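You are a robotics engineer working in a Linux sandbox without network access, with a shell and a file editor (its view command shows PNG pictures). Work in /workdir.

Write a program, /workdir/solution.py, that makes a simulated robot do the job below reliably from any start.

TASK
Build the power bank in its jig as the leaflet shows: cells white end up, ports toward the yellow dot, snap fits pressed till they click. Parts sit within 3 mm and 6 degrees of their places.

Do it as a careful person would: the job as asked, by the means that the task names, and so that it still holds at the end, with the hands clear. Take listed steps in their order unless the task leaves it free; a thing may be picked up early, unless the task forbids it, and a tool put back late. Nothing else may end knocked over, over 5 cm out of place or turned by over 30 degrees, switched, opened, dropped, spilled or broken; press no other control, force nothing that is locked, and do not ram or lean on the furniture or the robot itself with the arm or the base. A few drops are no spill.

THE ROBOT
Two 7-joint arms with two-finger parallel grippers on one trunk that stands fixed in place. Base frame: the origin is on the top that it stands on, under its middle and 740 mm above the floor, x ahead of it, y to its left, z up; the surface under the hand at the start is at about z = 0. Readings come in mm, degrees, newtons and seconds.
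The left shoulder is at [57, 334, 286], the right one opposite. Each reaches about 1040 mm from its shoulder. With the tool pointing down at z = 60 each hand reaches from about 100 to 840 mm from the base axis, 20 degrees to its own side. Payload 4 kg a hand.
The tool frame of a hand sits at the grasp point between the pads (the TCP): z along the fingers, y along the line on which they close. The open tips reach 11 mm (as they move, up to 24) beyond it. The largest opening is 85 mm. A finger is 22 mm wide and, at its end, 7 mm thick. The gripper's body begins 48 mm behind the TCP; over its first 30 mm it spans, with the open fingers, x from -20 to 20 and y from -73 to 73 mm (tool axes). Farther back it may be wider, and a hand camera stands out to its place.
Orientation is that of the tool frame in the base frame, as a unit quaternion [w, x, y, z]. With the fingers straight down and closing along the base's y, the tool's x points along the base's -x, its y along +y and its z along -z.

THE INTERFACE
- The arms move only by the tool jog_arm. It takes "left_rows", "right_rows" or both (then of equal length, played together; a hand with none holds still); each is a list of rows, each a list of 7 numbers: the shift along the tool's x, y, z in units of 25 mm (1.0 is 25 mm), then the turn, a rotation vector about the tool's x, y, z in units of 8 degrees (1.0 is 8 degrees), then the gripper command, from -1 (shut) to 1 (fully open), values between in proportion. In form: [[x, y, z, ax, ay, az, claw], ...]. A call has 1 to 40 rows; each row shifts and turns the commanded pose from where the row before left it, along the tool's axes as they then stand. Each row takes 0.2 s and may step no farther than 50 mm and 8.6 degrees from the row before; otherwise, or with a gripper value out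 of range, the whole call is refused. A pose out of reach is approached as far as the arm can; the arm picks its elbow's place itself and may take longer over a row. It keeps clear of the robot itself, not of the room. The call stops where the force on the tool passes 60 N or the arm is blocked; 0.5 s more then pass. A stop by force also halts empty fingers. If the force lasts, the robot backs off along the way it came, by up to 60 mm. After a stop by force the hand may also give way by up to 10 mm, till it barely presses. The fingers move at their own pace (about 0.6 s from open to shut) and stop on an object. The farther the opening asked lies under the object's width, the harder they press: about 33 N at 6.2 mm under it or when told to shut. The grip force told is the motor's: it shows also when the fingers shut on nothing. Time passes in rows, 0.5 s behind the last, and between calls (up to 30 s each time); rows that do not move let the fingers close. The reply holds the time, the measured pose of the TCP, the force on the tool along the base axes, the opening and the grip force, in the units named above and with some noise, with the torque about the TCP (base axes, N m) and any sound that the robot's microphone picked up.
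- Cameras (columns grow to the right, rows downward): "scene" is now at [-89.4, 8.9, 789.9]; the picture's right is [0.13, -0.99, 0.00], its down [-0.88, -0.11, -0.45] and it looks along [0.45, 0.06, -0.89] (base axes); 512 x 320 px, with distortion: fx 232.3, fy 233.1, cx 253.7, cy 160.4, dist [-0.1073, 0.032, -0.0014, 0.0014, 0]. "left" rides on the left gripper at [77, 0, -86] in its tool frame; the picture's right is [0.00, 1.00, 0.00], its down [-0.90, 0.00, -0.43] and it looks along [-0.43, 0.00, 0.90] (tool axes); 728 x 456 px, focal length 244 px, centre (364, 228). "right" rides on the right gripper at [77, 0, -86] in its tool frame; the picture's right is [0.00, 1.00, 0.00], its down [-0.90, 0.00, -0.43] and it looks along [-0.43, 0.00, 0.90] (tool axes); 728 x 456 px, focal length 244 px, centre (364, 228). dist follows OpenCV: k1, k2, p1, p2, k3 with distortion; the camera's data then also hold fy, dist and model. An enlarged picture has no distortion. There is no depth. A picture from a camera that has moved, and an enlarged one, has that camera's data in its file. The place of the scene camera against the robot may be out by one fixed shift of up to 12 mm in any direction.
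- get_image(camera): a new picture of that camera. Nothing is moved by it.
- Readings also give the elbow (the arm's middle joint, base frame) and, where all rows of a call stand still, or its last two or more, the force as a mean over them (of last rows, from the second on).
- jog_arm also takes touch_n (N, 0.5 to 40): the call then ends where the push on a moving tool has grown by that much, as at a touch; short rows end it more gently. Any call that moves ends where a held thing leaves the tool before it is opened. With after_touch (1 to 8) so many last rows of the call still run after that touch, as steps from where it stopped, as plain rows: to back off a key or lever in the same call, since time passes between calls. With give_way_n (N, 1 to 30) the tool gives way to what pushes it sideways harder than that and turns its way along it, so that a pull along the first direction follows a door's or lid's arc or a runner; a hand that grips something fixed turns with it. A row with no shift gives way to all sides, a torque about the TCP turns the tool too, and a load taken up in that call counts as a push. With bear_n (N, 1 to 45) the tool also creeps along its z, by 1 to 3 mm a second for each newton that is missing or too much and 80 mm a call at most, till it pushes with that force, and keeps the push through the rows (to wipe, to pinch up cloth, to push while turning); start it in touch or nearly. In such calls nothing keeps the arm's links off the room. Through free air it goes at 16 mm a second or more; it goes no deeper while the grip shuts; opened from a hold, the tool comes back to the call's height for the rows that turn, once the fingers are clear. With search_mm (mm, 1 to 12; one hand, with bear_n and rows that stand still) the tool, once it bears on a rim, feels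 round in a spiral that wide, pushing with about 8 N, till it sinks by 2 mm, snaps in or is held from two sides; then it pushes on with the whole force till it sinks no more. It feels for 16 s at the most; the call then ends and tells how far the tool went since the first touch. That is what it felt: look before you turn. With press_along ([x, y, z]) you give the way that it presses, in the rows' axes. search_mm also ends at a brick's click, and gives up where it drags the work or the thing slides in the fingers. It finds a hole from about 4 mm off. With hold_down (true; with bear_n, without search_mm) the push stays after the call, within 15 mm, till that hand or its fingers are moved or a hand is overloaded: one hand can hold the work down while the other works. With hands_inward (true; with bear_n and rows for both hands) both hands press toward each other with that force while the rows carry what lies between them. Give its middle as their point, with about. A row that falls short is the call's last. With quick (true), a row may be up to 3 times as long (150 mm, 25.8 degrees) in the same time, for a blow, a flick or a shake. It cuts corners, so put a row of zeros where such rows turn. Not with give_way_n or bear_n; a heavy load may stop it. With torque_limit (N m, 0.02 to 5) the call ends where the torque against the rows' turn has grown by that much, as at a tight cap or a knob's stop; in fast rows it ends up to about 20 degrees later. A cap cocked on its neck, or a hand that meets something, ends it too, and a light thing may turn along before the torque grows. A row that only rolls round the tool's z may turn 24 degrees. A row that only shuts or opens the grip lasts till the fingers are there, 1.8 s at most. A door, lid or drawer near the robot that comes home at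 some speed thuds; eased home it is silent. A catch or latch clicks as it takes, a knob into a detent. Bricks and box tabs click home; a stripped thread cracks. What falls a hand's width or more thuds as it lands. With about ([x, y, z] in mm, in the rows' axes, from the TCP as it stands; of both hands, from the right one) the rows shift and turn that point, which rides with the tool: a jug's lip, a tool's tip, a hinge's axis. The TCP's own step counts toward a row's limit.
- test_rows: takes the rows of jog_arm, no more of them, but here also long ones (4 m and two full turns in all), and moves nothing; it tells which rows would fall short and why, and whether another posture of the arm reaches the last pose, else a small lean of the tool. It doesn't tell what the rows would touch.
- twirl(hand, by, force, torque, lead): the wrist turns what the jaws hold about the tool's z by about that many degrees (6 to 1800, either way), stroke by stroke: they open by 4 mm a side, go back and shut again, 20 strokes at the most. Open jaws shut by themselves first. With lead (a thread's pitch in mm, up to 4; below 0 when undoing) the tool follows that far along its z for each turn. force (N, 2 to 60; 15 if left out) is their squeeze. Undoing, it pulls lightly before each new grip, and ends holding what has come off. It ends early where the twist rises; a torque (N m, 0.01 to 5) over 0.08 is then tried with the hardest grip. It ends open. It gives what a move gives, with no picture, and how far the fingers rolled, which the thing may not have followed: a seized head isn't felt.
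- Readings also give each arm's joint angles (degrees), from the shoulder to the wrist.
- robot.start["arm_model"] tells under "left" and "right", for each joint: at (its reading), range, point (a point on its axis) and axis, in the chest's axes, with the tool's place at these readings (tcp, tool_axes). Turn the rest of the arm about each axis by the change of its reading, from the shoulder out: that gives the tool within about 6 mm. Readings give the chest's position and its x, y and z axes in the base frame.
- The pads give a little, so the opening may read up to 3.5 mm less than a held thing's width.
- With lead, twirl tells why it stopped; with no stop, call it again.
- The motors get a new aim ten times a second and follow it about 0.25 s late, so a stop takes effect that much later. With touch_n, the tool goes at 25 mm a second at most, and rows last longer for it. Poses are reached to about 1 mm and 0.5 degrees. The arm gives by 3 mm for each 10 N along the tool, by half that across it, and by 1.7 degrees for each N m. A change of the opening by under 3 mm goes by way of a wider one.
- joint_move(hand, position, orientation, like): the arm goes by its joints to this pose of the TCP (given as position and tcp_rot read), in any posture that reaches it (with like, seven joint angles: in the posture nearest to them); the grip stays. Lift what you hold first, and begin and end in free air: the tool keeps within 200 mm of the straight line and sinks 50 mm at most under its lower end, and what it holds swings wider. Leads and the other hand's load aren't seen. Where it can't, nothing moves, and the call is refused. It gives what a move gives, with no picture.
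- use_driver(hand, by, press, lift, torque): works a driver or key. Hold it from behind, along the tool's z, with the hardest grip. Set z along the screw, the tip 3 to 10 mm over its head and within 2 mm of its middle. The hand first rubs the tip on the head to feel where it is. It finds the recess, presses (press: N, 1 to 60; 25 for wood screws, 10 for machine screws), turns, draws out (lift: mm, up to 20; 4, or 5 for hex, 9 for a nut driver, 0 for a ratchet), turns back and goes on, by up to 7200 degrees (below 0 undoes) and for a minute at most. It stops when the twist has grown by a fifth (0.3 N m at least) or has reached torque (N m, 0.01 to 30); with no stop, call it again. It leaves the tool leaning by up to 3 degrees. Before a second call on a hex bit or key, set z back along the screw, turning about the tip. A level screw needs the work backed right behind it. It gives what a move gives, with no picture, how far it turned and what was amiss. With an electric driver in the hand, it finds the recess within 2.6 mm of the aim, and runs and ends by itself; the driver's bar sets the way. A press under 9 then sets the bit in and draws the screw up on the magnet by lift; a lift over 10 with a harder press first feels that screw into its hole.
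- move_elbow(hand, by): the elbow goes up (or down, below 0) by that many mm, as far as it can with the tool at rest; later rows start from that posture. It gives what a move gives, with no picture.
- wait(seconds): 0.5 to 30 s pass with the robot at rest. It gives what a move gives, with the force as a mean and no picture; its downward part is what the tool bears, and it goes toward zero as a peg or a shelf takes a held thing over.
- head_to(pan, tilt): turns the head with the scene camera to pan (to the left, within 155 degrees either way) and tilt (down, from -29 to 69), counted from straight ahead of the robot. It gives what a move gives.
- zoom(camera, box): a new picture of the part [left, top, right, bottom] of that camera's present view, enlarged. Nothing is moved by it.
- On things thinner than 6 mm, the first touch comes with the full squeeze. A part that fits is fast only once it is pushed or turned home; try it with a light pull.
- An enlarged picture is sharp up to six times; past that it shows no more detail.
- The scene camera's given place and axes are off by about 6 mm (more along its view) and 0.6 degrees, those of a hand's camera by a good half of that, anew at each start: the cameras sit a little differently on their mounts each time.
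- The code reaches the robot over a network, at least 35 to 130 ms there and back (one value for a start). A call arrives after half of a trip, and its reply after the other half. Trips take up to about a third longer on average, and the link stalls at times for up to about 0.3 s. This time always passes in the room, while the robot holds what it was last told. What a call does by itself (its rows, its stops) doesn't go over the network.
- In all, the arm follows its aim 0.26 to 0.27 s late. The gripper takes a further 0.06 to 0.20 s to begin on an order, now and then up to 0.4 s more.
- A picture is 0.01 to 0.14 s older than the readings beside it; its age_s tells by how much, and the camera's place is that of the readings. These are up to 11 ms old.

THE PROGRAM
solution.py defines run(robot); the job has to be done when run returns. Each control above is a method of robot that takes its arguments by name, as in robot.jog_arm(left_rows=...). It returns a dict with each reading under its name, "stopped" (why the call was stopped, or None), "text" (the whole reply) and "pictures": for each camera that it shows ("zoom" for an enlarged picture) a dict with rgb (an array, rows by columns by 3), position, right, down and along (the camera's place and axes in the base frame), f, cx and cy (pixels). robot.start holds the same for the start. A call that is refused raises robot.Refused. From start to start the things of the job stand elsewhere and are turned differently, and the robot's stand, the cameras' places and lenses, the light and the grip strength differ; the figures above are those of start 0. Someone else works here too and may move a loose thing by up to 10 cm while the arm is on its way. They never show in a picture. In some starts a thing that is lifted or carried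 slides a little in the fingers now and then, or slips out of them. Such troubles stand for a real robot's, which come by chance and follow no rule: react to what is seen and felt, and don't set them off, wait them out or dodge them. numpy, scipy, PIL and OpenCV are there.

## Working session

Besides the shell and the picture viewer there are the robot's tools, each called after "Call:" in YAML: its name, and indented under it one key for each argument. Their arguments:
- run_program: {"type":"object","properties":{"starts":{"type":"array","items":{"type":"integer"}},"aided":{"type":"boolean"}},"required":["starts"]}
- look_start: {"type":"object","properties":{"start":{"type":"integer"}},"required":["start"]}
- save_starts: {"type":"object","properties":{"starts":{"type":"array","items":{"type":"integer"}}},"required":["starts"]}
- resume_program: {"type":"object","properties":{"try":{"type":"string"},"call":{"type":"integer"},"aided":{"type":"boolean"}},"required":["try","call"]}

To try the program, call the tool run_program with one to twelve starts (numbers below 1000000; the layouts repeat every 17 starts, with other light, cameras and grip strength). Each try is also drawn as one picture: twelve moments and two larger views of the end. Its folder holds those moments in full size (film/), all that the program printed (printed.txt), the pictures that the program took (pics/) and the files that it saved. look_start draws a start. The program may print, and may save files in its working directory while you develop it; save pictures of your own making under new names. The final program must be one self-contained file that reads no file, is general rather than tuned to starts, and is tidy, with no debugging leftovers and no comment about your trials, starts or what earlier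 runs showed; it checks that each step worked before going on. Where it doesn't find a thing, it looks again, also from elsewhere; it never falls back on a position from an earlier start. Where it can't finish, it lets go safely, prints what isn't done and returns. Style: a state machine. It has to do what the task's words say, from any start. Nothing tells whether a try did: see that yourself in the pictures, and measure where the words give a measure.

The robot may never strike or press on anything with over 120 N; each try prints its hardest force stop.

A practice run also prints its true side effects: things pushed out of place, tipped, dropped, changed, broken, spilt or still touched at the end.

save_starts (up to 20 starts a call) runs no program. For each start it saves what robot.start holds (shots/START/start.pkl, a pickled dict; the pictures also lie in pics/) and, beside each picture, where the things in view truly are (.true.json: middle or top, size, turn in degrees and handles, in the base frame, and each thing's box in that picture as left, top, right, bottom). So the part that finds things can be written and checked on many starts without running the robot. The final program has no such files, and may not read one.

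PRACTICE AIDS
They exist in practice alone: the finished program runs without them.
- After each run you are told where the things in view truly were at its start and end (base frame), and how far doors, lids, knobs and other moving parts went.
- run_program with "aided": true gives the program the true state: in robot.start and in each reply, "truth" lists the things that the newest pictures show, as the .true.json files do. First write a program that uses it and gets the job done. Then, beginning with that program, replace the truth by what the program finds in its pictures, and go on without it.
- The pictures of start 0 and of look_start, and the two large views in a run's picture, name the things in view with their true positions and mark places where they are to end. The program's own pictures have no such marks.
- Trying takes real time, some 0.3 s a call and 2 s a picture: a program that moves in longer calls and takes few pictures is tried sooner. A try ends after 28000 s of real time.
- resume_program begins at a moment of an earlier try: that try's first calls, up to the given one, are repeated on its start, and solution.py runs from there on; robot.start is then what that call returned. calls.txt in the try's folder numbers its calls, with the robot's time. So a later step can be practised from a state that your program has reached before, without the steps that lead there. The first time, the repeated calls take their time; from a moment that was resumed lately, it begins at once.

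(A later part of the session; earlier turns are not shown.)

```bash
cd /workdir; cat runs/032_start112/printed.txt | cut -c1-190 | head -90
```

```text
jog_arm {} [ 379.9 -164.1  148.6] w 41.9 F [0.  0.5 0.2] M [-0.01  0.01  0.  ] None 
jog_arm {} [ 379.9 -169.6  147.5] w 41.9 F [ 0.1 -0.2 -0.4] M [0.01 0.05 0.  ] None 
jog_arm {} [ 379.2 -168.8  116.9] w 41.9 F [-0.2 -0.3  0.1] M [-0.01  0.03  0.  ] None 
joint_move {} [ 380.  -170.   117.2] w 41.9 F [ 0.  -0.1  0.3] M [-0.03  0.   -0.02] None 
jog_arm {} [ 379.9 -170.1  117.2] w 27.5 F [-1.  -0.5  0.7] M [-0.03  0.01 -0.01] snap, pop 
   TEXT ['heard: snap, pop']
wait {} [ 379.9 -170.1  117.2] w 27.5 F [0.8 0.7 1.5] M [-0.02  0.02 -0.03] None 
RESNAP 0
jog_arm {'bear_n': 12} [ 380.1 -170.2  117.2] w 27.5 F [-1.3 -0.2 11.3] M [-0.04 -0.06  0.  ] None 
joint_move {} [ 380.1 -170.2  117.2] w 27.5 F [ 0.4 -0.5  0.6] M [ 0.01 -0.01  0.  ] None 
jog_arm {'bear_n': 24} [ 380.  -170.   117.1] w 27.5 F [-1.7 -0.8 24. ] M [0.02 0.05 0.  ] None 
joint_move {} [ 379.8 -170.1  117.1] w 27.5 F [ 1.1 -0.1  0.9] M [-0.03  0.02 -0.02] None 
RESNAP 3
jog_arm {} [ 379.9 -170.1  117.2] w 27.5 F [ 1.2 -0.2 -0.1] M [ 0.04 -0.01 -0.02] None 
jog_arm {'touch_n': 6} [ 379.8 -170.1  117.2] w 27.5 F [ 0.3 -0.5 -4.8] M [ 0.03 -0.12  0.01] None 
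jog_arm {'touch_n': 3} [ 380.  -170.1  117.2] w 27.5 F [-0.1 -1.   0.5] M [ 0.02 -0.03 -0.03] None stopped in row 5 (right hand): the force
jog_arm {'bear_n': 12} [ 380.1 -170.   117.1] w 27.5 F [-1.5  0.7 10.8] M [ 0.05 -0.08  0.01] None 
joint_move {} [ 380.  -170.1  117.2] w 27.5 F [-0.7  0.7  0.6] M [ 0.01 -0.06 -0.01] None 
jog_arm {'bear_n': 24} [ 380.1 -170.1  117.1] w 27.5 F [-0.6 -0.8 24.4] M [0.02 0.04 0.02] None 
joint_move {} [ 380.  -170.1  117.1] w 27.5 F [-0.8 -0.1  0.8] M [ 0.01 -0.03  0.  ] None 
RESNAP 8
jog_arm {} [ 380.  -170.1  117.1] w 27.5 F [ 0.8 -1.   0. ] M [ 0.03 -0.06  0.01] None 
jog_arm {'touch_n': 6} [ 379.9 -170.3  117.1] w 27.5 F [0.3 0.1 0.1] M [ 0.08 -0.04  0.01] None stopped in row 3 (right hand): the force
jog_arm {'touch_n': 3} [ 380.  -170.2  117.1] w 27.5 F [0.2 0.6 1.3] M [ 0.02 -0.02 -0.01] None stopped in row 4 (right hand): the force
jog_arm {'bear_n': 12} [ 380.1 -170.1  117.1] w 27.5 F [-0.5  0.  10.8] M [ 0.11 -0.04  0.  ] None 
joint_move {} [ 380.1 -170.1  117.1] w 27.5 F [-0.6 -0.2  0. ] M [ 0.02 -0.05 -0.03] None 
jog_arm {'bear_n': 24} [ 380.1 -170.   117.1] w 27.5 F [-0.7 -0.9 23.6] M [ 0.03  0.02 -0.01] None 
joint_move {} [ 379.9 -170.1  117.1] w 27.5 F [-0.4  0.3  0.5] M [ 0.01  0.   -0.01] None 
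RESNAP 25
jog_arm {} [ 379.9 -170.1  117.1] w 27.5 F [ 0.6  0.2 -0.1] M [0.01 0.   0.  ] None 
jog_arm {'touch_n': 6} [ 379.9 -170.1  117.1] w 27.5 F [ 0.1 -0.5 -1. ] M [ 0.01 -0.02  0.03] None stopped in row 3 (right hand): the force
jog_arm {'touch_n': 3} [ 380.  -170.1  117.1] w 27.5 F [0.8 0.4 0.1] M [-0.01  0.    0.02] None stopped in row 4 (right hand): the force
jog_arm {'bear_n': 12} [ 380.1 -170.1  117.1] w 27.5 F [-0.8 -0.7 11.2] M [ 0.1  -0.08  0.01] None 
joint_move {} [ 380.1 -170.1  117.1] w 27.5 F [-0.3  0.6  1.1] M [ 0.02 -0.03 -0.02] None 
jog_arm {'bear_n': 24} [ 380.  -170.   117.1] w 27.5 F [-0.8 -1.1 21.6] M [0.04 0.01 0.01] None 
joint_move {} [ 380.1 -170.1  117.1] w 27.5 F [-0.8  0.4  0.5] M [0.04 0.04 0.  ] None 
jog_arm {} [ 380.  -170.1  117. ] w 37.7 F [ 0.1  0.4 -0.1] M [0.   0.01 0.01] snap 
   TEXT ['heard: snap']
jog_arm {} [ 380.3 -169.2  157.2] w 37.7 F [0.3 0.9 0.8] M [ 0.    0.   -0.02] None 
```

```bash
cd /workdir; for s in 112 113; do echo == $s; awk '/^INSERT sleeve/,/^CHOOSE torch lens/' runs/029_start$s/log.txt | grep -v "^ *view\|update\|^      [+-]" | cut -c1-200; done
```

```text
== 112
INSERT sleeve@6 t=788 real=1235 cpu=209
     #438 793.2 r jog_a n=1  [ 380.1 -170.   214.1] w 27.5 F [-0.4 -0.6 -1.3]   
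     #439 794.8 r jog_a n=5 {'touch_n': 4} [ 380.2 -170.3  192.9] w 27.5 F [-0.1 -0.5 -1.2]   
     #440 803.3 r jog_a n=39 {'touch_n': 3} [ 379.9 -170.5   98.2] w 27.5 F [ 1.   0.2 -3.1] HEARD snap stopped in row 39 (right hand): the force on the tool changed by as much as was asked; the comma
     #441 804.7 r jog_a n=2  [ 379.9 -170.4   99.3] w 36.8 F [-0.5  1.4  0.2]   
     #442 805.9 r jog_a n=3  [ 380.  -170.3  141.5] w 36.8 F [ 0.3  0.5 -0.1]   
PRESS sleeve@6 t=806 real=1256 cpu=209
     #443 807.0 r jog_a n=2  [ 380.1 -170.3  141.4] w 18.9 F [0.1 0.6 0.3]   
     #444 807.8 r jog_a n=1  [ 379.7 -170.6  141.8] w 18.9 F [ 0.1 -0.2 -0.3]   
     #445 811.1 r jog_a n=16 {'touch_n': 2} [ 380.4 -170.7  135.5] w 18.9 F [0.4 0.5 0.3]  stopped in row 14 (right hand): the force on the tool changed by as much as was asked; the commanded pose now
     #446 812.9 r jog_a n=6 {'bear_n': 20, 'give_way_n': 1} [ 380.5 -170.4  134.4] w 19.1 F [ 0.1 -0.6 19.7]   
     #447 813.8 r joint n=0  [ 380.7 -170.8  141.5] w 18.7 F [-0.2  0.   0.2]   ('Q', [25, 20, -1, 117, 1, 43, 63])
   press home z 135.50 ['snap']
ADVANCE sleeve@6 t=814 real=1267 cpu=209
CHOOSE top cap@5 t=814 real=1267 cpu=209
     #448 815.9 r jog_a n=1  [ 380.6 -170.1  147.4] w 40.3 F [-0.9  0.3  0.1]   
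     #449 818.6 r joint n=0  [ 408.4 -293.   147.5] w 40.3 F [-0.5 -0.4 -0.6]   ('Q', [6, 18, 0, 118, 0, 44, 26])
     #450 823.5 r joint n=0  [ 324.1 -532.6  126.3] w 40.3 F [0.1 0.8 1. ]   ('Q', [-37, 19, 1, 122, -1, 38, -56])
     #452 824.3 r jog_a n=1  [ 324.1 -532.5  124.3] w 40.3 F [ 0.1  0.  -0.2]   
   grasp right top cap [ 368.6 -535.8    5. ] yaw -94.5 tilt 0.0 lvl 0.0 s 0.96 tool [ 368.57 -535.79   27.8 ] yaw 86 lean -0 open 40 w 27.9 detours 0 cost 4
EXAMINE top cap@5 t=824 real=1280 cpu=210
     #455 827.1 r jog_a n=3  [ 368.6 -535.2   74. ] w 40.3 F [-0.6  0.5  0.9]   
   measure case 46 top cap [ 368.6 -535.8    5. ] yaw -94.5 tilt 0.0 lvl 0.0 s 0.96 -> top cap [ 370.  -534.2    5. ] yaw -94.0 tilt 0.0 lvl 0.0 s 0.90 11.9s 
CHOOSE top cap@5 t=828 real=1299 cpu=213
   grasp right top cap [ 370.  -534.2    5. ] yaw -94.0 tilt 0.0 lvl 0.0 s 0.90 tool [ 370.03 -534.18   27.8 ] yaw 86 lean -0 open 40 w 27.9 detours 0 cost -32
TAKE top cap@5 t=828 real=1300 cpu=213
     #458 832.3 r jog_a n=1  [ 369.7 -533.6   74.1] w 40.3 F [ 0.2 -0.3 -0.4]   
     #459 833.3 r jog_a n=2  [ 369.6 -533.4   41. ] w 40.3 F [ 0.2  0.  -0.4]   
     #460 834.2 r joint n=0  [ 369.9 -533.7   41.1] w 40.3 F [-0.4  0.5 -0.3]   ('Q', [-33, 34, 1, 120, -2, 26, -59])
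     #461 835.8 r jog_a n=5 {'touch_n': 5} [ 370.7 -534.2   27.6] w 40.3 F [ 0.4 -0.1 -0.5]   
     #462 836.9 r jog_a n=2  [ 370.9 -533.9   27.6] w 27.9 F [0.5 0.1 0.1]   
     #463 838.1 r jog_a n=3 {'touch_n': 8} [ 370.2 -533.4   42.4] w 27.9 F [0.7 0.6 0. ]   
CARRY top cap@5 t=838 real=1309 cpu=213
     #464 839.2 r jog_a n=1  [ 370.7 -534.5   62. ] w 27.9 F [ 0.3  0.  -0.6]   
     #465 842.9 r joint n=0  [ 427.5 -361.2   61.9] w 27.9 F [ 0.3  0.5 -0.3]   ('Q', [-5, 31, 0, 120, 0, 29, -2])
     #466 844.6 r joint n=0  [ 425.2 -300.7  149.5] w 27.9 F [-0.3  0.6  0.4]   ('Q', [4, 20, 0, 115, 0, 45, 18])
     #467 845.7 r joint n=0  [ 422.2 -280.1  159.2] w 27.9 F [-0.7  0.  -0.1]   ('Q', [7, 19, -1, 114, 0, 47, 24])
     #468 848.4 r joint n=0  [ 379.5 -169.9  158.6] w 27.9 F [-0.4 -0.8 -0.4]   ('Q', [25, 18, -2, 116, 1, 46, 62])
     #470 849.2 r jog_a n=1  [ 381.1 -170.   153.1] w 27.9 F [ 0.2 -0.1  0.1]   
   held case 47 top cap moved [ 0.36 -0.41  0.28] [-0.   -0.48  0.55] support 0.97 n 249 3.4s
   goal [ 379.88 -169.98  108.1 ] tool z 135.98
INSERT top cap@5 t=850 real=1336 cpu=216
     #473 853.4 r jog_a n=1  [ 381.  -170.2  153.1] w 27.9 F [ 0.1 -1.5 -0.1]   
     #474 854.1 r joint n=0  [ 381.1 -170.1  153.2] w 27.9 F [-0.4 -0.1 -0.6]   ('Q', [25, 19, -2, 116, 0, 45, 64])
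     #475 855.3 r jog_a n=3 {'touch_n': 4} [ 380.5 -170.7  141.9] w 27.9 F [ 0.   0.  -0.7]   
     #476 857.2 r jog_a n=8 {'touch_n': 3} [ 380.2 -170.5  137. ] w 27.9 F [0.5 0.  0.7]  stopped in row 6 (right hand): the force on the tool changed by as much as was asked; the commanded pose now l
     #477 858.4 r jog_a n=2  [ 380.5 -169.5  137. ] w 37.2 F [0.9 0.3 0.7]   
     #478 859.1 r jog_a n=1  [ 380.8 -170.5  148.8] w 37.2 F [ 0.   0.1 -0.3]   
PRESS top cap@5 t=859 real=1350 cpu=216
     #479 860.5 r jog_a n=2  [ 380.9 -170.5  148.6] w 0.1 F [ 0.3 -0.1 -1.1]   
     #480 861.3 r jog_a n=1  [ 380.2 -163.7  148.2] w 0.1 F [0.2 0.2 0.2]   
     #481 864.0 r jog_a n=16 {'touch_n': 2} [ 379.2 -163.4  143.4] w 0.1 F [ 0.4 -0.2  1.5]  stopped in row 11 (right hand): the force on the tool changed by as much as was asked; the commanded pose n
     #482 865.8 r jog_a n=6 {'bear_n': 24, 'give_way_n': 1} [ 380.1 -163.1  141.9] w 0.1 F [-0.8 -0.4 23.9] HEARD snap, pop  
     #483 866.7 r joint n=0  [ 380.  -162.7  148.5] w 0.1 F [0.7 0.9 0.5]   ('Q', [26, 20, -2, 116, 1, 44, 61])
     #484 867.5 r jog_a n=1  [ 380.5 -163.8  148.5] w 0.1 F [ 1.   0.8 -1. ]   
     #485 870.6 r jog_a n=16 {'touch_n': 2} [ 379.8 -164.2  142.1] w 0.1 F [ 0.2 -0.2 -0.2]  stopped in row 13 (right hand): the force on the tool changed by as much as was asked; the commanded pose n
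     #486 872.6 r jog_a n=6 {'bear_n': 32, 'give_way_n': 1} [ 380.3 -164.1  141.9] w 0.1 F [-1.2 -0.7 32.5]   
     #487 873.5 r joint n=0  [ 380.2 -164.6  148.3] w 0.1 F [-1.1  0.   0.6]   ('Q', [25, 20, -3, 116, 1, 44, 62])
     #488 874.3 r jog_a n=1  [ 380.2 -163.2  147.6] w 0.1 F [ 0.1  0.6 -0.6]   
     #489 877.1 r jog_a n=16 {'touch_n': 2} [ 380.2 -164.2  142.1] w 0.1 F [-0.6  0.3  0.5]  stopped in row 11 (right hand): the force on the tool changed by as much as was asked; the commanded pose n
     #490 878.9 r jog_a n=6 {'bear_n': 40, 'give_way_n': 1} [ 380.2 -164.   141.8] w 0.1 F [-1.5 -1.3 38.6]   
     #491 879.9 r joint n=0  [ 380.6 -164.4  148.7] w 0.1 F [ 0.4  0.1 -0.4]   ('Q', [25, 19, -3, 116, 2, 44, 61])
   press home z 141.90 ['snap', 'pop']
ADVANCE top cap@5 t=880 real=1387 cpu=216
CHOOSE torch lens@4 t=880 real=1387 cpu=216
== 113
INSERT sleeve@6 t=738 real=1162 cpu=183
     #438 743.1 r jog_a n=1  [ 381.2 -169.1  213.9] w 27.3 F [-0.2 -0.5 -1. ]   
     #439 744.7 r jog_a n=5 {'touch_n': 4} [ 381.3 -169.1  192.4] w 27.3 F [ 0.6  0.5 -1.9]   
     #440 753.2 r jog_a n=39 {'touch_n': 3} [ 380.  -169.6   98.4] w 27.3 F [-0.5  1.  -4.3] HEARD snap stopped in row 39 (right hand): the force on the tool changed by as much as was asked; the comma
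     #441 754.4 r jog_a n=2  [ 381.1 -170.    99.2] w 36.8 F [ 0.4 -0.2  1.3]   
     #442 755.6 r jog_a n=3  [ 381.7 -170.   142.5] w 36.8 F [ 0.2  0.3 -0.1]   
PRESS sleeve@6 t=756 real=1191 cpu=183
     #443 756.8 r jog_a n=2  [ 381.8 -170.1  142.6] w 18.9 F [-0.2  1.1 -0.2]   
     #444 757.5 r jog_a n=1  [ 380.7 -169.7  142.5] w 18.9 F [-1.  -0.4  0.6]   
     #445 760.8 r jog_a n=16 {'touch_n': 2} [ 380.5 -170.1  135.2] w 18.9 F [ 0.1 -0.2  1.1]  stopped in row 13 (right hand): the force on the tool changed by as much as was asked; the commanded pose 
     #446 762.6 r jog_a n=6 {'bear_n': 20, 'give_way_n': 1} [ 380.7 -170.2  134.3] w 19.8 F [-1.3  0.1 19.6]   
     #447 763.5 r joint n=0  [ 381.  -170.9  141. ] w 18.8 F [-0.4  0.  -0.7]   ('Q', [25, 20, -1, 117, 1, 42, 63])
   press home z 135.50 ['snap']
ADVANCE sleeve@6 t=764 real=1200 cpu=183
CHOOSE top cap@5 t=764 real=1200 cpu=183
     #448 765.5 r jog_a n=1  [ 380.5 -170.7  148.1] w 40.1 F [ 0.8 -0.2 -0.1]   
     #449 767.2 r joint n=0  [ 382.6 -298.7  146.9] w 40.1 F [-0.4 -0.2  0.4]   ('Q', [4, 20, -1, 117, -1, 50, 49])
     #450 771.4 r joint n=0  [ 134.2 -516.1  129.5] w 40.1 F [ 0.3 -0.4 -0.9]   ('Q', [-73, 26, 2, 122, -4, 62, -3])
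     #452 772.2 r jog_a n=1  [ 134.4 -516.1  112.5] w 40.1 F [-0.1 -0.6  0.3]   
   grasp right top cap [ 170.2 -456.4    5. ] yaw 99.0 tilt 0.0 lvl 0.0 s 0.95 tool [ 171.19 -462.72   30.11] yaw -261 lean -30 open 40 w 27.9 detours 0 cost 62
EXAMINE top cap@5 t=772 real=1209 cpu=184
     #455 778.6 r jog_a n=3  [ 174.6 -483.5   66.9] w 40.1 F [-0.2  0.4  0.3]   
     #456 779.5 r joint n=0  [ 174.3 -484.7   69.2] w 40.1 F [ 0.   0.3 -0.2]   ('Q', [-67, 34, -1, 127, -9, 48, -7])
   measure case 54 top cap [ 170.2 -456.4    5. ] yaw 99.0 tilt 0.0 lvl 0.0 s 0.95 -> top cap [ 170.5 -454.6    5. ] yaw 98.9 tilt 0.0 lvl 0.0 s 0.92 13.2s 
CHOOSE top cap@5 t=780 real=1244 cpu=191
   grasp right top cap [ 170.5 -454.6    5. ] yaw 98.9 tilt 0.0 lvl 0.0 s 0.92 tool [ 171.46 -460.95   30.11] yaw -261 lean -30 open 40 w 27.9 detours 0 cost 25
TAKE top cap@5 t=780 real=1244 cpu=191
     #459 784.7 r jog_a n=1  [ 174.8 -482.7   69.3] w 40.1 F [-0.3 -0.5  0.9]   
     #460 785.7 r jog_a n=2  [ 171.1 -466.7   41. ] w 40.1 F [0.5 0.3 0.5]   
     #461 786.5 r joint n=0  [ 172.5 -466.9   40. ] w 40.1 F [0.2 0.4 0.5]   ('Q', [-66, 38, -2, 131, -11, 40, -6])
     #462 788.0 r jog_a n=5 {'touch_n': 5} [ 171.8 -460.9   30.5] w 40.1 F [-0.1  0.5  0.7]   
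     #463 789.4 r jog_a n=2  [ 171.5 -460.8   30.2] w 27.6 F [ 0.2 -1.1  0.7]   
     #464 790.6 r jog_a n=3 {'touch_n': 8} [ 171.4 -461.2   44.7] w 27.6 F [ 0.4  0.6 -0.2]   
CARRY top cap@5 t=791 real=1253 cpu=191
     #465 791.8 r jog_a n=2  [ 172.5 -461.4  132.8] w 27.6 F [-0.9  0.1 -0.2]   
     #466 794.1 r joint n=0  [ 318.2 -375.1  130.3] w 27.6 F [-0.5 -0.5  0.1]   ('Q', [-32, 22, 1, 126, -25, 51, -35])
     #467 795.4 r joint n=0  [ 332.2 -355.4  187. ] w 27.6 F [ 0.3  0.7 -0.4]   ('Q', [-28, 14, 1, 122, -23, 61, -44])
     #468 796.9 r joint n=0  [ 366.1 -286.1  228.5] w 27.6 F [ 0.4  0.8 -0.9]   ('Q', [-16, 10, 0, 118, -27, 64, -57])
     #469 798.4 r joint n=0  [ 380.5 -176.7  229.3] w 27.6 F [0.1 0.3 0.1]   ('Q', [0, 11, 0, 119, -37, 57, -67])
     #471 799.7 r jog_a n=3  [ 380.4 -177.1  163.7] w 27.6 F [-0.2 -0.2  0. ]   
     #472 800.5 r joint n=0  [ 380.8 -175.9  166.2] w 27.6 F [-0.2  1.2  0.3]   ('Q', [-1, 18, -1, 125, -43, 46, -56])
   held case 55 top cap moved [ 0.26 -0.6  -0.09] [ 0.   -0.28  0.28] support 0.98 n 256 8.9s
   goal [ 380.04 -169.91  108.1 ] tool z 138.67
INSERT top cap@5 t=802 real=1283 cpu=195
     #475 806.6 r jog_a n=1  [ 379.7 -175.8  166.7] w 27.6 F [ 0.3 -0.1  0.2]   
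     #476 808.2 r jog_a n=5 {'touch_n': 4} [ 379.1 -175.8  144.1] w 27.6 F [-0.5 -0.2 -0.5]   
     #477 809.9 r jog_a n=8 {'touch_n': 3} [ 379.4 -175.9  139.8] w 27.6 F [-0.6  0.7  0. ]  stopped in row 6 (right hand): the force on the tool changed by as much as was asked; the commanded pose no
     #478 811.1 r jog_a n=2  [ 379.4 -175.9  139.7] w 37.3 F [ 0.2  0.3 -0.3]   
     #479 811.9 r jog_a n=1  [ 379.3 -175.9  150.6] w 37.3 F [-0.3 -0.3 -0.5]   
PRESS top cap@5 t=812 real=1296 cpu=195
     #480 813.3 r jog_a n=2  [ 379.4 -175.9  150.6] w 0.3 F [-0.1  0.2 -0.6]   
     #481 814.8 r jog_a n=4  [ 379.6 -162.6  147.3] w 0.3 F [ 0.3 -0.8  0.3]   
     #482 815.6 r joint n=0  [ 379.8 -164.   148.1] w 0.3 F [ 0.3 -0.2 -0.1]   ('Q', [47, 20, 26, 117, -12, 46, -104])
     #483 818.2 r jog_a n=16 {'touch_n': 2} [ 380.5 -163.6  143.3] w 0.3 F [ 0.  -0.3  0.8] HEARD snap stopped in row 10 (right hand): the force on the tool changed by as much as was asked; the comman
     #484 820.0 r jog_a n=6 {'bear_n': 24, 'give_way_n': 1} [ 380.9 -163.2  143. ] w 0.3 F [-0.5 -1.3 24.9] HEARD pop  
     #485 820.9 r joint n=0  [ 381.1 -163.1  149.7] w 0.3 F [ 0.2 -0.4  0.4]   ('Q', [48, 20, 26, 116, -12, 46, -104])
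     #486 821.6 r jog_a n=1  [ 379.9 -163.7  147.8] w 0.3 F [ 0.1  0.3 -0.3]   
     #487 824.2 r jog_a n=16 {'touch_n': 2} [ 380.1 -163.6  143.3] w 0.3 F [0.3 0.8 0.9]  stopped in row 10 (right hand): the force on the tool changed by as much as was asked; the commanded pose now 
     #488 825.9 r jog_a n=6 {'bear_n': 32, 'give_way_n': 1} [ 380.6 -163.5  143. ] w 0.3 F [-1.9  0.  31. ]   
     #489 826.9 r joint n=0  [ 380.1 -163.7  149.9] w 0.3 F [-0.3 -0.3 -0.5]   ('Q', [48, 20, 26, 117, -12, 46, -104])
     #490 827.6 r jog_a n=1  [ 379.4 -163.8  147.7] w 0.3 F [ 0.6 -0.4  0. ]   
     #491 830.3 r jog_a n=16 {'touch_n': 2} [ 380.3 -163.9  143.5] w 0.3 F [-0.1 -0.4  0.2]  stopped in row 10 (right hand): the force on the tool changed by as much as was asked; the commanded pose n
     #492 832.1 r jog_a n=6 {'bear_n': 40, 'give_way_n': 1} [ 380.6 -163.6  143.2] w 0.3 F [-2.3  1.1 38.4]   
     #493 833.0 r joint n=0  [ 380.4 -163.9  149.9] w 0.3 F [ 0.5  0.2 -0.3]   ('Q', [48, 20, 26, 117, -12, 46, -104])
   press home z 141.90 ['snap', 'pop']
INSPECT top cap@5 t=833 real=1330 cpu=196
     #494 834.6 r jog_a n=1  [ 379.7 -163.3  153.8] w 41.5 F [ 0.2  0.3 -0.2]   
     #495 844.1 r joint n=0  [ 424.8 -170.   238.6] w 41.5 F [ 0.6 -0.3 -0.5]   ('Q', [22, 16, -2, 100, 0, 63, 66])
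     #498 846.2 r joint n=0  [ 414.9 -169.5  238.2] w 41.5 F [ 0.5  0.8 -0.1]   ('Q', [25, 15, 1, 102, 0, 63, 66])
     #499 847.6 r joint n=0  [ 379.8 -170.1  200.6] w 41.5 F [-0.9  0.  -0.4]   ('Q', [26, 14, 0, 112, 0, 54, 64])
     #500 848.4 r jog_a n=1  [ 380.  -170.8  188.9] w 41.5 F [-1.  -0.8  0.1]   
   measure case 56 top cap [ 380.  -169.9  113.1] yaw 90.1 tilt 0.0 lvl 108.1 s 1.00 -> top cap [ 379.7 -169.8  114.2] yaw 90.0 tilt 1.0 lvl 108.9 s 0.90 7.6s 
     #503 854.8 r joint n=0  [ 379.8 -170.7  188. ] w 41.5 F [-0.2  0.4 -0.2]   ('Q', [26, 15, 0, 113, 0, 52, 64])
     #504 855.8 r joint n=0  [ 379.7 -169.5  165.2] w 41.5 F [-0.3 -0.4 -0.6]   ('Q', [26, 18, 0, 115, 0, 48, 64])
     #505 856.6 r jog_a n=1  [ 379.8 -170.5  153.3] w 41.5 F [ 0.2  0.  -0.2]   
PRESS top cap@5 t=857 real=1361 cpu=201
     #506 858.0 r jog_a n=2  [ 379.9 -170.5  153.2] w 0.0 F [0.3 0.4 1.3]   
     #507 858.8 r jog_a n=1  [ 379.6 -165.1  147.4] w 0.0 F [ 1.2 -0.7 -0.3]   
     #508 859.6 r joint n=0  [ 379.9 -163.9  147.5] w 0.0 F [ 0.4 -0.6  0.6]   ('Q', [27, 20, 0, 116, 0, 44, 63])
     #509 862.1 r jog_a n=16 {'touch_n': 2} [ 380.2 -163.9  143.2] w 0.0 F [-0.3 -0.4  0.2]  stopped in row 10 (right hand): the force on the tool changed by as much as was asked; the commanded pose n
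     #510 863.8 r jog_a n=6 {'bear_n': 24, 'give_way_n': 1} [ 380.2 -163.6  143. ] w 0.0 F [ 0.4  0.4 22.8]   
     #511 864.7 r joint n=0  [ 380.4 -163.6  149.7] w 0.0 F [-0.6 -0.5 -0.3]   ('Q', [27, 19, 0, 116, 0, 44, 62])
     #512 865.7 r jog_a n=1  [ 379.9 -163.7  147.5] w 0.0 F [-0.2 -0.3  0.2]   
     #513 868.4 r jog_a n=16 {'touch_n': 2} [ 379.9 -163.6  143.3] w 0.0 F [0.1 0.1 0. ]  stopped in row 11 (right hand): the force on the tool changed by as much as was asked; the commanded pose now 
     #514 870.2 r jog_a n=6 {'bear_n': 32, 'give_way_n': 1} [ 380.4 -163.6  143. ] w 0.0 F [-2.4  1.2 31. ]   
     #515 871.1 r joint n=0  [ 380.8 -163.1  149.8] w 0.0 F [-0.6 -0.6 -1. ]   ('Q', [26, 20, -1, 116, 0, 45, 62])
     #516 871.9 r jog_a n=1  [ 380.2 -164.4  148. ] w 0.0 F [0.6 0.  0. ]   
     #517 874.7 r jog_a n=16 {'touch_n': 2} [ 380.1 -163.7  143.3] w 0.0 F [-0.3  0.5  0.7]  stopped in row 11 (right hand): the force on the tool changed by as much as was asked; the commanded pose n
     #518 876.5 r jog_a n=6 {'bear_n': 40, 'give_way_n': 1} [ 380.4 -163.4  143. ] w 0.0 F [-1.8 -1.  38.3]   
     #519 877.5 r joint n=0  [ 380.5 -163.4  149.9] w 0.0 F [-0.2 -0.1 -0.6]   ('Q', [26, 19, -1, 116, 1, 45, 62])
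   press home z 141.90 ['snap', 'pop']
ADVANCE top cap@5 t=878 real=1400 cpu=201
CHOOSE torch lens@4 t=878 real=1400 cpu=201
```

```bash
cd /workdir; for d in runs/028_* runs/029_*; do echo == $d; awk '/^INSERT top cap/,/^CHOOSE torch lens/' $d/log.txt | grep "touch_n': [23]\|bear_n\|HEARD\|press home" | cut -c1-140; done 2>&1 | head -120
```

```text
== runs/028_start100
     #711 1290.0 r jog_a n=8 {'touch_n': 3} [379.5  -0.9 136.8] w 27.6 F [-0.2  0.   0.4]  stopped in row 8 (right hand): the force on the t
     #717 1298.4 r jog_a n=16 {'touch_n': 2} [380.   36.3 143.4] w 0.0 F [ 0.1 -0.3  0.9]  stopped in row 11 (right hand): the force on the 
     #718 1300.3 r jog_a n=6 {'bear_n': 24, 'give_way_n': 1} [380.2  37.  142.1] w 0.0 F [-0.9 -0.8 23.6] HEARD snap  
   press home z 141.90 ['snap']
== runs/028_start101
     #497 881.9 r jog_a n=8 {'touch_n': 3} [380.   30.4 138. ] w 27.5 F [-0.6 -0.4  1.2]  stopped in row 6 (right hand): the force on the to
     #498 883.9 r jog_a n=7 {'bear_n': 7, 'give_way_n': 1} [380.3  30.2 137.8] w 27.5 F [-1.5  1.2  5.6]   
     #509 895.2 r jog_a n=8 {'touch_n': 3} [379.9  30.4 138.3] w 27.5 F [ 0.7 -0.6  0.6]  stopped in row 5 (right hand): the force on the to
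     #510 897.4 r jog_a n=8 {'bear_n': 7, 'give_way_n': 1} [380.8  30.6 137.9] w 27.5 F [-0.9  0.7  7.1]   
     #521 908.5 r jog_a n=8 {'touch_n': 3} [380.2  30.9 138.3] w 27.5 F [0.3 0.1 0.1]  stopped in row 5 (right hand): the force on the tool 
     #522 910.5 r jog_a n=7 {'bear_n': 7, 'give_way_n': 1} [380.3  31.  138.1] w 27.5 F [-1.   0.   7.4]   
     #535 931.6 r jog_a n=12 {'touch_n': 2} [ 540.2 -425.7   27.5] w 27.5 F [-0.1 -0.7  0.3]  stopped in row 10 (right hand): the force on t
     #569 970.9 r jog_a n=8 {'touch_n': 3} [380.5  30.5 138.1] w 27.7 F [0.  0.1 2.1]  stopped in row 5 (right hand): the force on the tool 
     #570 973.0 r jog_a n=7 {'bear_n': 7, 'give_way_n': 1} [380.5  30.6 137.9] w 27.7 F [0.1 0.9 7.4]   
     #582 985.3 r jog_a n=8 {'touch_n': 3} [380.3  30.1 138. ] w 27.7 F [-0.5  0.9  0.8]  stopped in row 6 (right hand): the force on the to
     #583 987.3 r jog_a n=7 {'bear_n': 7, 'give_way_n': 1} [380.3  30.1 137.8] w 27.7 F [-0.7  1.7  5.3]   
     #594 999.1 r jog_a n=8 {'touch_n': 3} [379.9  30.4 137.8] w 27.7 F [-0.1  0.1  0.1]  stopped in row 6 (right hand): the force on the to
     #595 1001.1 r jog_a n=7 {'bear_n': 7, 'give_way_n': 1} [380.3  30.6 137.7] w 27.7 F [0.  0.1 6.4]   
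     #609 1021.3 r jog_a n=12 {'touch_n': 2} [ 540.8 -375.7   27.3] w 27.7 F [0.4 0.7 1.4]  stopped in row 11 (right hand): the force on the
     #643 1061.9 r jog_a n=8 {'touch_n': 3} [380.6  30.  138.5] w 27.6 F [-0.7  0.5  0.1]  stopped in row 6 (right hand): the force on the t
     #644 1063.9 r jog_a n=7 {'bear_n': 7, 'give_way_n': 1} [380.5  29.8 138.3] w 27.6 F [ 0.  -0.4  6.3]   
     #656 1076.1 r jog_a n=8 {'touch_n': 3} [380.8  30.1 140. ] w 27.6 F [-1.  -0.1  0.4]  stopped in row 4 (right hand): the force on the t
     #657 1078.4 r jog_a n=8 {'bear_n': 7, 'give_way_n': 1} [380.6  30.  138.3] w 27.6 F [-0.1  0.   6.8]   
     #667 1089.5 r jog_a n=8 {'touch_n': 3} [380.5  29.8 138.6] w 27.6 F [-0.3  0.   0.4]  stopped in row 6 (right hand): the force on the t
     #668 1091.5 r jog_a n=7 {'bear_n': 7, 'give_way_n': 1} [380.5  29.8 138.5] w 27.6 F [-0.7 -0.4  4.7]   
     #681 1112.1 r jog_a n=12 {'touch_n': 2} [ 539.7 -426.    27.9] w 27.6 F [-0.4  0.   0.5]  stopped in row 11 (right hand): the force on 
     #714 1150.5 r jog_a n=8 {'touch_n': 3} [380.5   0.3 138.6] w 27.7 F [-0.4 -0.9  1. ]  stopped in row 5 (right hand): the force on the t
     #715 1152.5 r jog_a n=7 {'bear_n': 7, 'give_way_n': 1} [380.6   0.5 138.2] w 27.7 F [-0.5 -1.2  7.5]   
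     #726 1164.2 r jog_a n=8 {'touch_n': 3} [380.6   0.6 138.7] w 27.7 F [ 0.5 -0.9  0.5]  stopped in row 6 (right hand): the force on the t
     #727 1166.2 r jog_a n=7 {'bear_n': 7, 'give_way_n': 1} [380.5   0.7 138.5] w 27.7 F [-0.1 -1.8  7.4]   
     #739 1178.8 r jog_a n=8 {'touch_n': 3} [380.5   0.2 138.6] w 27.7 F [-0.4  0.1 -0.1]  stopped in row 5 (right hand): the force on the t
     #740 1180.8 r jog_a n=7 {'bear_n': 7, 'give_way_n': 1} [380.6   0.2 138.4] w 27.7 F [-0.8  0.1  5. ]   
     #753 1200.1 r jog_a n=12 {'touch_n': 2} [ 510.2 -475.8   27.9] w 27.7 F [ 0.8 -0.3  0.1]  stopped in row 10 (right hand): the force on 
     #785 1239.3 r jog_a n=8 {'touch_n': 3} [380.6  29.7 138. ] w 27.8 F [-1.5  0.6  0.9]  stopped in row 5 (right hand): the force on the t
     #786 1241.3 r jog_a n=7 {'bear_n': 7, 'give_way_n': 1} [380.6  29.9 137.9] w 27.8 F [0.1 0.5 6.1]   
     #799 1260.8 r jog_a n=12 {'touch_n': 2} [ 539.8 -425.8   27.6] w 27.8 F [0.1 0.  1.1]  stopped in row 10 (right hand): the force on the
== runs/028_start102
     #447 737.2 l jog_a n=9 {'touch_n': 3} [380.   29.8 138.7] w 27.7 F [ 0.1  0.  -0.4]  stopped in row 5 (left hand): the force on the too
     #448 739.2 l jog_a n=7 {'bear_n': 7, 'give_way_n': 1} [379.9  29.6 138.6] w 27.7 F [0.6 1.2 6.8]   
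     #458 750.1 l jog_a n=9 {'touch_n': 3} [380.1  29.7 138.7] w 27.7 F [-0.5 -0.2  0.3]  stopped in row 6 (left hand): the force on the too
     #459 752.1 l jog_a n=7 {'bear_n': 7, 'give_way_n': 1} [380.   29.8 138.5] w 27.7 F [-0.7 -0.6  7.4]   
     #470 763.7 l jog_a n=9 {'touch_n': 3} [379.5  30.6 138.8] w 27.7 F [-0.1 -0.7  0.1]  stopped in row 5 (left hand): the force on the too
     #471 765.7 l jog_a n=7 {'bear_n': 7, 'give_way_n': 1} [379.9  30.3 138.6] w 27.7 F [-0.6  0.7  7.9]   
     #481 779.5 l jog_a n=11 {'touch_n': 2} [189.4  -0.5  27.8] w 27.7 F [ 0.4 -0.5 -0.2]  stopped in row 10 (left hand): the force on the t
     #510 813.4 l jog_a n=8 {'touch_n': 3} [379.9  29.9 138.4] w 27.8 F [-0.6  0.2  1.1]  stopped in row 6 (left hand): the force on the too
     #511 815.4 l jog_a n=7 {'bear_n': 7, 'give_way_n': 1} [379.9  29.7 138.3] w 27.8 F [0.1 1.4 6.7]   
     #522 826.8 l jog_a n=8 {'touch_n': 3} [379.8  29.4 138.4] w 27.8 F [-0.9  2.1  1.4]  stopped in row 5 (left hand): the force on the too
     #523 828.7 l jog_a n=7 {'bear_n': 7, 'give_way_n': 1} [379.7  29.7 138.3] w 27.8 F [-0.6  1.5  6.2]   
     #534 840.0 l jog_a n=8 {'touch_n': 3} [379.5  29.8 138.2] w 27.8 F [ 0.4 -0.4  1. ]  stopped in row 5 (left hand): the force on the too
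     #535 842.0 l jog_a n=7 {'bear_n': 7, 'give_way_n': 1} [379.6  29.8 138. ] w 27.8 F [0.1 0.8 8.5]   
     #545 855.0 l jog_a n=12 {'touch_n': 2} [189.5 -50.5  27.6] w 27.8 F [0.  0.3 0.4]  stopped in row 11 (left hand): the force on the tool
     #573 887.4 l jog_a n=9 {'touch_n': 3} [379.8  29.6 138.6] w 27.6 F [0.4 0.4 0.2]  stopped in row 6 (left hand): the force on the tool c
     #574 889.4 l jog_a n=7 {'bear_n': 7, 'give_way_n': 1} [379.8  29.4 138.5] w 27.6 F [-0.9  2.6  5.4]   
     #585 900.6 l jog_a n=9 {'touch_n': 3} [380.1  29.6 138.6] w 27.6 F [-0.3  1.5  0.5]  stopped in row 6 (left hand): the force on the too
     #586 902.6 l jog_a n=7 {'bear_n': 7, 'give_way_n': 1} [379.9  29.7 138.5] w 27.6 F [-0.1  0.3  7.8]   
     #596 912.8 l jog_a n=9 {'touch_n': 3} [379.9  29.6 138.7] w 27.6 F [0.  0.3 0.7]  stopped in row 6 (left hand): the force on the tool c
     #597 914.8 l jog_a n=7 {'bear_n': 7, 'give_way_n': 1} [379.9  29.5 138.6] w 27.6 F [0.1 1.8 6.5]   
     #607 928.6 l jog_a n=11 {'touch_n': 2} [189.6  -0.9  28. ] w 27.6 F [0.4 0.  0.7]  stopped in row 10 (left hand): the force on the tool
     #635 962.2 l jog_a n=8 {'touch_n': 3} [379.7  -0.2 138.2] w 27.9 F [ 0.  -0.2  0.5]  stopped in row 6 (left hand): the force on the too
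     #636 964.1 l jog_a n=7 {'bear_n': 7, 'give_way_n': 1} [379.8  -0.4 138. ] w 27.9 F [-0.3  0.1  8.1]   
     #648 976.5 l jog_a n=8 {'touch_n': 3} [379.8   0.4 138.2] w 27.9 F [0.1 0.9 1.1]  stopped in row 5 (left hand): the force on the tool c
     #649 978.5 l jog_a n=7 {'bear_n': 7, 'give_way_n': 1} [379.8   0.2 138.1] w 27.9 F [ 0.6 -0.1  6.3]   
     #661 991.2 l jog_a n=8 {'touch_n': 3} [379.5   0.  138.3] w 27.9 F [0.8 0.  0.2]  stopped in row 6 (left hand): the force on the tool c
     #662 993.1 l jog_a n=7 {'bear_n': 7, 'give_way_n': 1} [379.6  -0.2 138. ] w 27.9 F [0.8 0.  7.1]   
     #668 1000.4 l jog_a n=16 {'touch_n': 2} [380.   35.9 144.5] w 0.0 F [-0.2 -0.1  0.6]  stopped in row 7 (left hand): the force on the to
   press home z 141.90 []
     #705 1044.3 l jog_a n=8 {'touch_n': 3} [379.8  29.9 139.3] w 27.5 F [ 0.3  3.5 -0.6]  stopped in row 3 (left hand): the force on the to
     #706 1046.5 l jog_a n=8 {'bear_n': 7, 'give_way_n': 1} [379.9  30.4 137.9] w 27.5 F [0.7 1.2 7.1]   
     #716 1061.3 l jog_a n=12 {'touch_n': 2} [189.5 -25.2  27.5] w 27.5 F [-0.5 -0.2  0.9]  stopped in row 11 (left hand): the force on the 
== runs/028_start103
     #721 1348.2 l jog_a n=8 {'touch_n': 3} [380.2  29.7 137.3] w 27.6 F [-0.3  1.2  0.6]  stopped in row 7 (left hand): the force on the to
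     #726 1355.3 l jog_a n=16 {'touch_n': 2} [380.3  36.2 143.2] w 0.0 F [0.3 1.  0.5]  stopped in row 10 (left hand): the force on the tool
     #727 1357.1 l jog_a n=6 {'bear_n': 24, 'give_way_n': 1} [380.1  36.6 142. ] w 0.0 F [-0.9  1.6 22.8] HEARD snap  
   press home z 141.90 ['snap']
== runs/028_start104
     #566 927.6 r jog_a n=9 {'touch_n': 3} [329.7  79.6 139.3] w 27.5 F [ 0.4 -0.3  1.7]  stopped in row 8 (right hand): the force on the to
     #571 934.4 r jog_a n=16 {'touch_n': 2} [330.2  86.3 143.6] w 0.0 F [ 0.1 -0.1  0.2]  stopped in row 10 (right hand): the force on the t
     #572 936.2 r jog_a n=6 {'bear_n': 24, 'give_way_n': 1} [330.6  86.4 142.1] w 0.0 F [-2.1 -1.2 23.5] HEARD snap  
   press home z 141.90 ['snap']
== runs/028_start105
     #581 1042.9 l jog_a n=8 {'touch_n': 3} [380.3 130.2 136.8] w 27.5 F [-0.7  0.2  0.6]  stopped in row 7 (left hand): the force on the to
     #586 1049.7 l jog_a n=16 {'touch_n': 2} [380.7 135.5 143.5] w 0.1 F [1.1 0.2 0.8]  stopped in row 9 (left hand): the force on the tool 
     #587 1051.5 l jog_a n=6 {'bear_n': 24, 'give_way_n': 1} [381.2 135.4 142.2] w 0.1 F [-1.   0.6 23.3] HEARD snap  
   press home z 141.90 ['snap']
== runs/028_start106
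     #446 759.1 r jog_a n=8 {'touch_n': 3} [380.  -70.7 136.2] w 27.8 F [0.8 0.8 0.6]  stopped in row 7 (right hand): the force on the tool 
     #451 766.2 r jog_a n=16 {'touch_n': 2} [379.5 -63.4 143.3] w 0.0 F [-0.6 -0.1  0.3]  stopped in row 11 (right hand): the force on the t
     #452 768.0 r jog_a n=6 {'bear_n': 24, 'give_way_n': 1} [380.  -62.9 142. ] w 0.0 F [-2.2 -1.  23.1] HEARD snap  
   press home z 141.90 ['snap']
== runs/028_start107
     #440 754.7 r jog_a n=8 {'touch_n': 3} [379.9  59.9 136.9] w 28.0 F [ 0.5 -0.1  0.8]  stopped in row 7 (right hand): the force on the to
     #445 761.6 r jog_a n=16 {'touch_n': 2} [380.1  36.4 143.5] w 0.0 F [-0.2 -0.9  0.9]  stopped in row 11 (right hand): the force on the t
     #446 763.4 r jog_a n=6 {'bear_n': 24, 'give_way_n': 1} [380.7  36.8 142.2] w 0.0 F [-2.4 -0.3 24. ] HEARD snap  
   press home z 141.90 ['snap']
== runs/029_start108
     #590 1060.6 r jog_a n=11 {'touch_n': 3} [380.3 -38.  138.1] w 27.6 F [ 0.  -0.5  0.3]  stopped in row 7 (right hand): the force on the 
     #595 1068.4 r jog_a n=16 {'touch_n': 2} [380.3 -63.  143.3] w 0.2 F [0.4 0.6 0.7]  stopped in row 11 (right hand): the force on the too
     #596 1070.2 r jog_a n=6 {'bear_n': 24, 'give_way_n': 1} [380.4 -63.  142. ] w 0.2 F [-1.2 -0.3 21.9] HEARD snap  
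   press home z 141.90 ['snap']
== runs/029_start109
     #482 821.6 r jog_a n=9 {'touch_n': 3} [379.5 -69.9 137.7] w 27.9 F [0.3 0.2 1.8]  stopped in row 7 (right hand): the force on the tool 
     #488 829.3 r jog_a n=16 {'touch_n': 2} [380.2 -63.7 143.6] w 0.0 F [-0.8 -0.2 -0.3]  stopped in row 11 (right hand): the force on the t
     #489 831.0 r jog_a n=6 {'bear_n': 24, 'give_way_n': 1} [380.9 -63.1 142.1] w 0.0 F [-0.3 -0.3 23. ] HEARD snap  
   press home z 141.90 ['snap']
== runs/029_start110
     #539 899.9 r jog_a n=8 {'touch_n': 3} [379.8 -67.9 137.2] w 27.8 F [ 0.5 -0.7 -0.1]  stopped in row 6 (right hand): the force on the to
     #544 907.0 r jog_a n=16 {'touch_n': 2} [380.5 -13.1 143.4] w 0.0 F [ 0.7 -0.4  0.8]  stopped in row 10 (right hand): the force on the t
     #545 908.8 r jog_a n=6 {'bear_n': 24, 'give_way_n': 1} [380.3 -12.8 142.2] w 0.0 F [-1.4 -0.6 23.3] HEARD snap  
   press home z 141.90 ['snap']
== runs/029_start111
     #532 884.1 l jog_a n=9 {'touch_n': 3} [380.1 200.3 139.2] w 28.0 F [0.1 1.  0.6]  stopped in row 8 (left hand): the force on the tool c
     #537 891.0 l jog_a n=16 {'touch_n': 2} [380.1 235.8 143.4] w 0.0 F [ 0.3 -0.5  0.2]  stopped in row 9 (left hand): the force on the too
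     #538 892.7 l jog_a n=6 {'bear_n': 24, 'give_way_n': 1} [380.8 236.  142.3] w 0.0 F [-2.  -0.4 23.6] HEARD snap  
   press home z 141.90 ['snap']
== runs/029_start112
     #476 857.2 r jog_a n=8 {'touch_n': 3} [ 380.2 -170.5  137. ] w 27.9 F [0.5 0.  0.7]  stopped in row 6 (right hand): the force on the to
     #481 864.0 r jog_a n=16 {'touch_n': 2} [ 379.2 -163.4  143.4] w 0.1 F [ 0.4 -0.2  1.5]  stopped in row 11 (right hand): the force on th
     #482 865.8 r jog_a n=6 {'bear_n': 24, 'give_way_n': 1} [ 380.1 -163.1  141.9] w 0.1 F [-0.8 -0.4 23.9] HEARD snap, pop  
     #485 870.6 r jog_a n=16 {'touch_n': 2} [ 379.8 -164.2  142.1] w 0.1 F [ 0.2 -0.2 -0.2]  stopped in row 13 (right hand): the force on th
```

```bash
cd /workdir; for f in runs/*/log.txt; do awk -v f=$f '/^[A-Z_]+ /{s=$0} /HEARD.*pop/{print f, substr(s,1,30), substr($0,1,150)}' $f; done | cut -c1-220
```

```text
runs/018_start34/log.txt PRESS top cap@0 t=796 real=125      #484 811.1 r jog_a n=5  [380.9  73.7 144.1] w 0.0 F [ 0.1 -8.3 17.1] HEARD pop 
runs/018_start34/log.txt PRESS top cap@0 t=796 real=125      #494 824.1 r jog_a n=3  [378.2 -15.7 143.1] w 0.0 F [-1.   8.1 20.3] HEARD pop, pop 
runs/018_start34/log.txt PRESS top cap@0 t=796 real=125      #499 831.3 r jog_a n=5  [374.4  -6.6 141.8] w 0.0 F [-0.4  1.3  2.9] HEARD pop, pop stopped in row 5 (right hand): the arm was blocked; the comma
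runs/018_start43/log.txt EXAMINE cell@-10 t=272 real=37      #165 275.5 r jog_a n=3  [401.4 215.   79. ] w 20.7 F [0.9 0.4 1.7] HEARD pop 
runs/018_start43/log.txt CHOOSE top cap@0 t=753 real=12      #421 772.3 r jog_a n=9  [203.  146.  114.9] w 40.3 F [ 0.5  0.7 -0.4] HEARD pop 
runs/018_start43/log.txt PRESS top cap@0 t=817 real=134      #450 825.0 r jog_a n=3  [378.5 183.5 142.4] w 0.0 F [-1.2  5.8 13. ] HEARD pop 
runs/018_start43/log.txt PRESS top cap@0 t=817 real=134      #455 831.5 r jog_a n=4  [381.6 273.8 147.3] w 0.0 F [ -0.5 -10.4  24.4] HEARD pop 
runs/019_start35/log.txt INSERT cell@10 t=364 real=609       #219 366.6 l jog_a n=4  [380.8  48.8 135.7] w 18.0 F [-0.3 -0.5 -0.6] HEARD pop  
runs/019_start35/log.txt INSERT cell@51 t=581 real=887       #355 583.4 l jog_a n=5  [383.5  78.3 127.7] w 18.0 F [ 0.6 -0.5 22. ] HEARD pop  
runs/019_start38/log.txt PRESS top cap@0 t=621 real=102      #389 633.1 r jog_a n=6 {'bear_n': 24, 'give_way_n': 1} [ 380.8 -120.   142.7] w 0.2 F [-1.2  0.  23.3] HEARD pop  
runs/019_start38/log.txt PRESS top cap@0 t=621 real=102      #418 676.0 r jog_a n=6 {'bear_n': 40, 'give_way_n': 1} [381.3 -19.  142.2] w 0.2 F [-1.5 -1.  39. ] HEARD pop  
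runs/019_start38/log.txt EXAMINE dust stopper@42 t=967       #631 979.1 r jog_a n=3  [417.7 -66.7 207.2] w 35.8 F [-0.4 -0.4  0.6] HEARD pop  
runs/019_start39/log.txt EXAMINE torch lens@-40 t=707 r      #446 712.9 r jog_a n=3  [434.9  83.   74.9] w 27.8 F [0.5 1.1 1.1] HEARD pop, pop  
runs/019_start39/log.txt CHOOSE torch lens@-40 t=714 re      #450 725.5 r jog_a n=12  [457.7  36.9 120.5] w 27.8 F [ 0.3  0.5 -0.7] HEARD pop  ('E', [307.0, -126.0, 557.0], [40.0, 50.0, 6.0, 67.0, -13.0, 76
runs/025_start70/log.txt INSERT cell@10 t=522 real=703       #290 542.2 l jog_a n=6 {'bear_n': 8, 'search_mm': 3} [331.  141.3  85.5] w 18.5 F [0.3 0.9 1.1] HEARD pop stopped in row 6 (left hand): it sank a
runs/026_start87/log.txt INSERT dust stopper@2 t=1256 r      #775 1262.9 l jog_a n=2  [331.1 121.  146.1] w 18.0 F [-0.3 -0.9 -0.4] HEARD pop  
runs/026_start88/log.txt INSERT torch lens@4 t=893 real      #547 898.9 l jog_a n=2  [379.7  91.6 144.1] w 24.9 F [ 0.  -0.6 -0.5] HEARD pop  
runs/026_start89/log.txt PRESS top cap@5 t=796 real=132      #432 801.5 r jog_a n=6 {'bear_n': 24, 'give_way_n': 1} [380.8 -63.6 144.3] w 0.0 F [-0.5  0.4 22.9] HEARD pop  
runs/026_start89/log.txt INSERT torch lens@4 t=868 real      #488 892.5 l jog_a n=6 {'bear_n': 8, 'search_mm': 3} [ 380.1 -114.9  145.1] w 16.1 F [0.3 3.2 7.7] HEARD pop  
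runs/026_start89/log.txt PRESS torch lens@4 t=896 real=      #499 907.0 l jog_a n=6 {'bear_n': 20, 'give_way_n': 1} [ 380.9 -111.   147. ] w 0.0 F [-1.2  1.5 17.8] HEARD pop, snap  
runs/026_start89/log.txt INSERT dust stopper@1 t=1119 r      #651 1138.3 r jog_a n=6 {'bear_n': 8, 'search_mm': 3} [375.9 -48.1 149.3] w 9.2 F [1.3 1.  0.7] HEARD pop, pop stopped in row 6 (right hand): it 
runs/026_start89/log.txt INSERT dust stopper@1 t=1226 r      #714 1242.4 r jog_a n=6 {'bear_n': 8, 'search_mm': 3} [380.4 -45.4 146.7] w 8.9 F [-0.5 -1.7  1.9] HEARD pop stopped in row 6 (right hand): it sa
runs/026_start89/log.txt CARRY dust stopper@1 t=1245 re      #718 1247.1 r joint n=0  [328.9 -94.6 180.2] w 9.0 F [0.1 0.  0.3] HEARD pop, pop, thud  ('Q', [43, 17, 0, 112, 2, 53, 46])
runs/026_start91/log.txt INSERT cell@11 t=536 real=906       #287 559.6 l jog_a n=6 {'bear_n': 8, 'search_mm': 3} [378.4 -37.1 102. ] w 18.0 F [ 0.7 -1.   1. ] HEARD pop stopped in row 6 (left hand): it san
runs/029_start112/log.txt PRESS top cap@5 t=859 real=135      #482 865.8 r jog_a n=6 {'bear_n': 24, 'give_way_n': 1} [ 380.1 -163.1  141.9] w 0.1 F [-0.8 -0.4 23.9] HEARD snap, pop  
runs/029_start113/log.txt PRESS top cap@5 t=812 real=129      #484 820.0 r jog_a n=6 {'bear_n': 24, 'give_way_n': 1} [ 380.9 -163.2  143. ] w 0.3 F [-0.5 -1.3 24.9] HEARD pop  
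```

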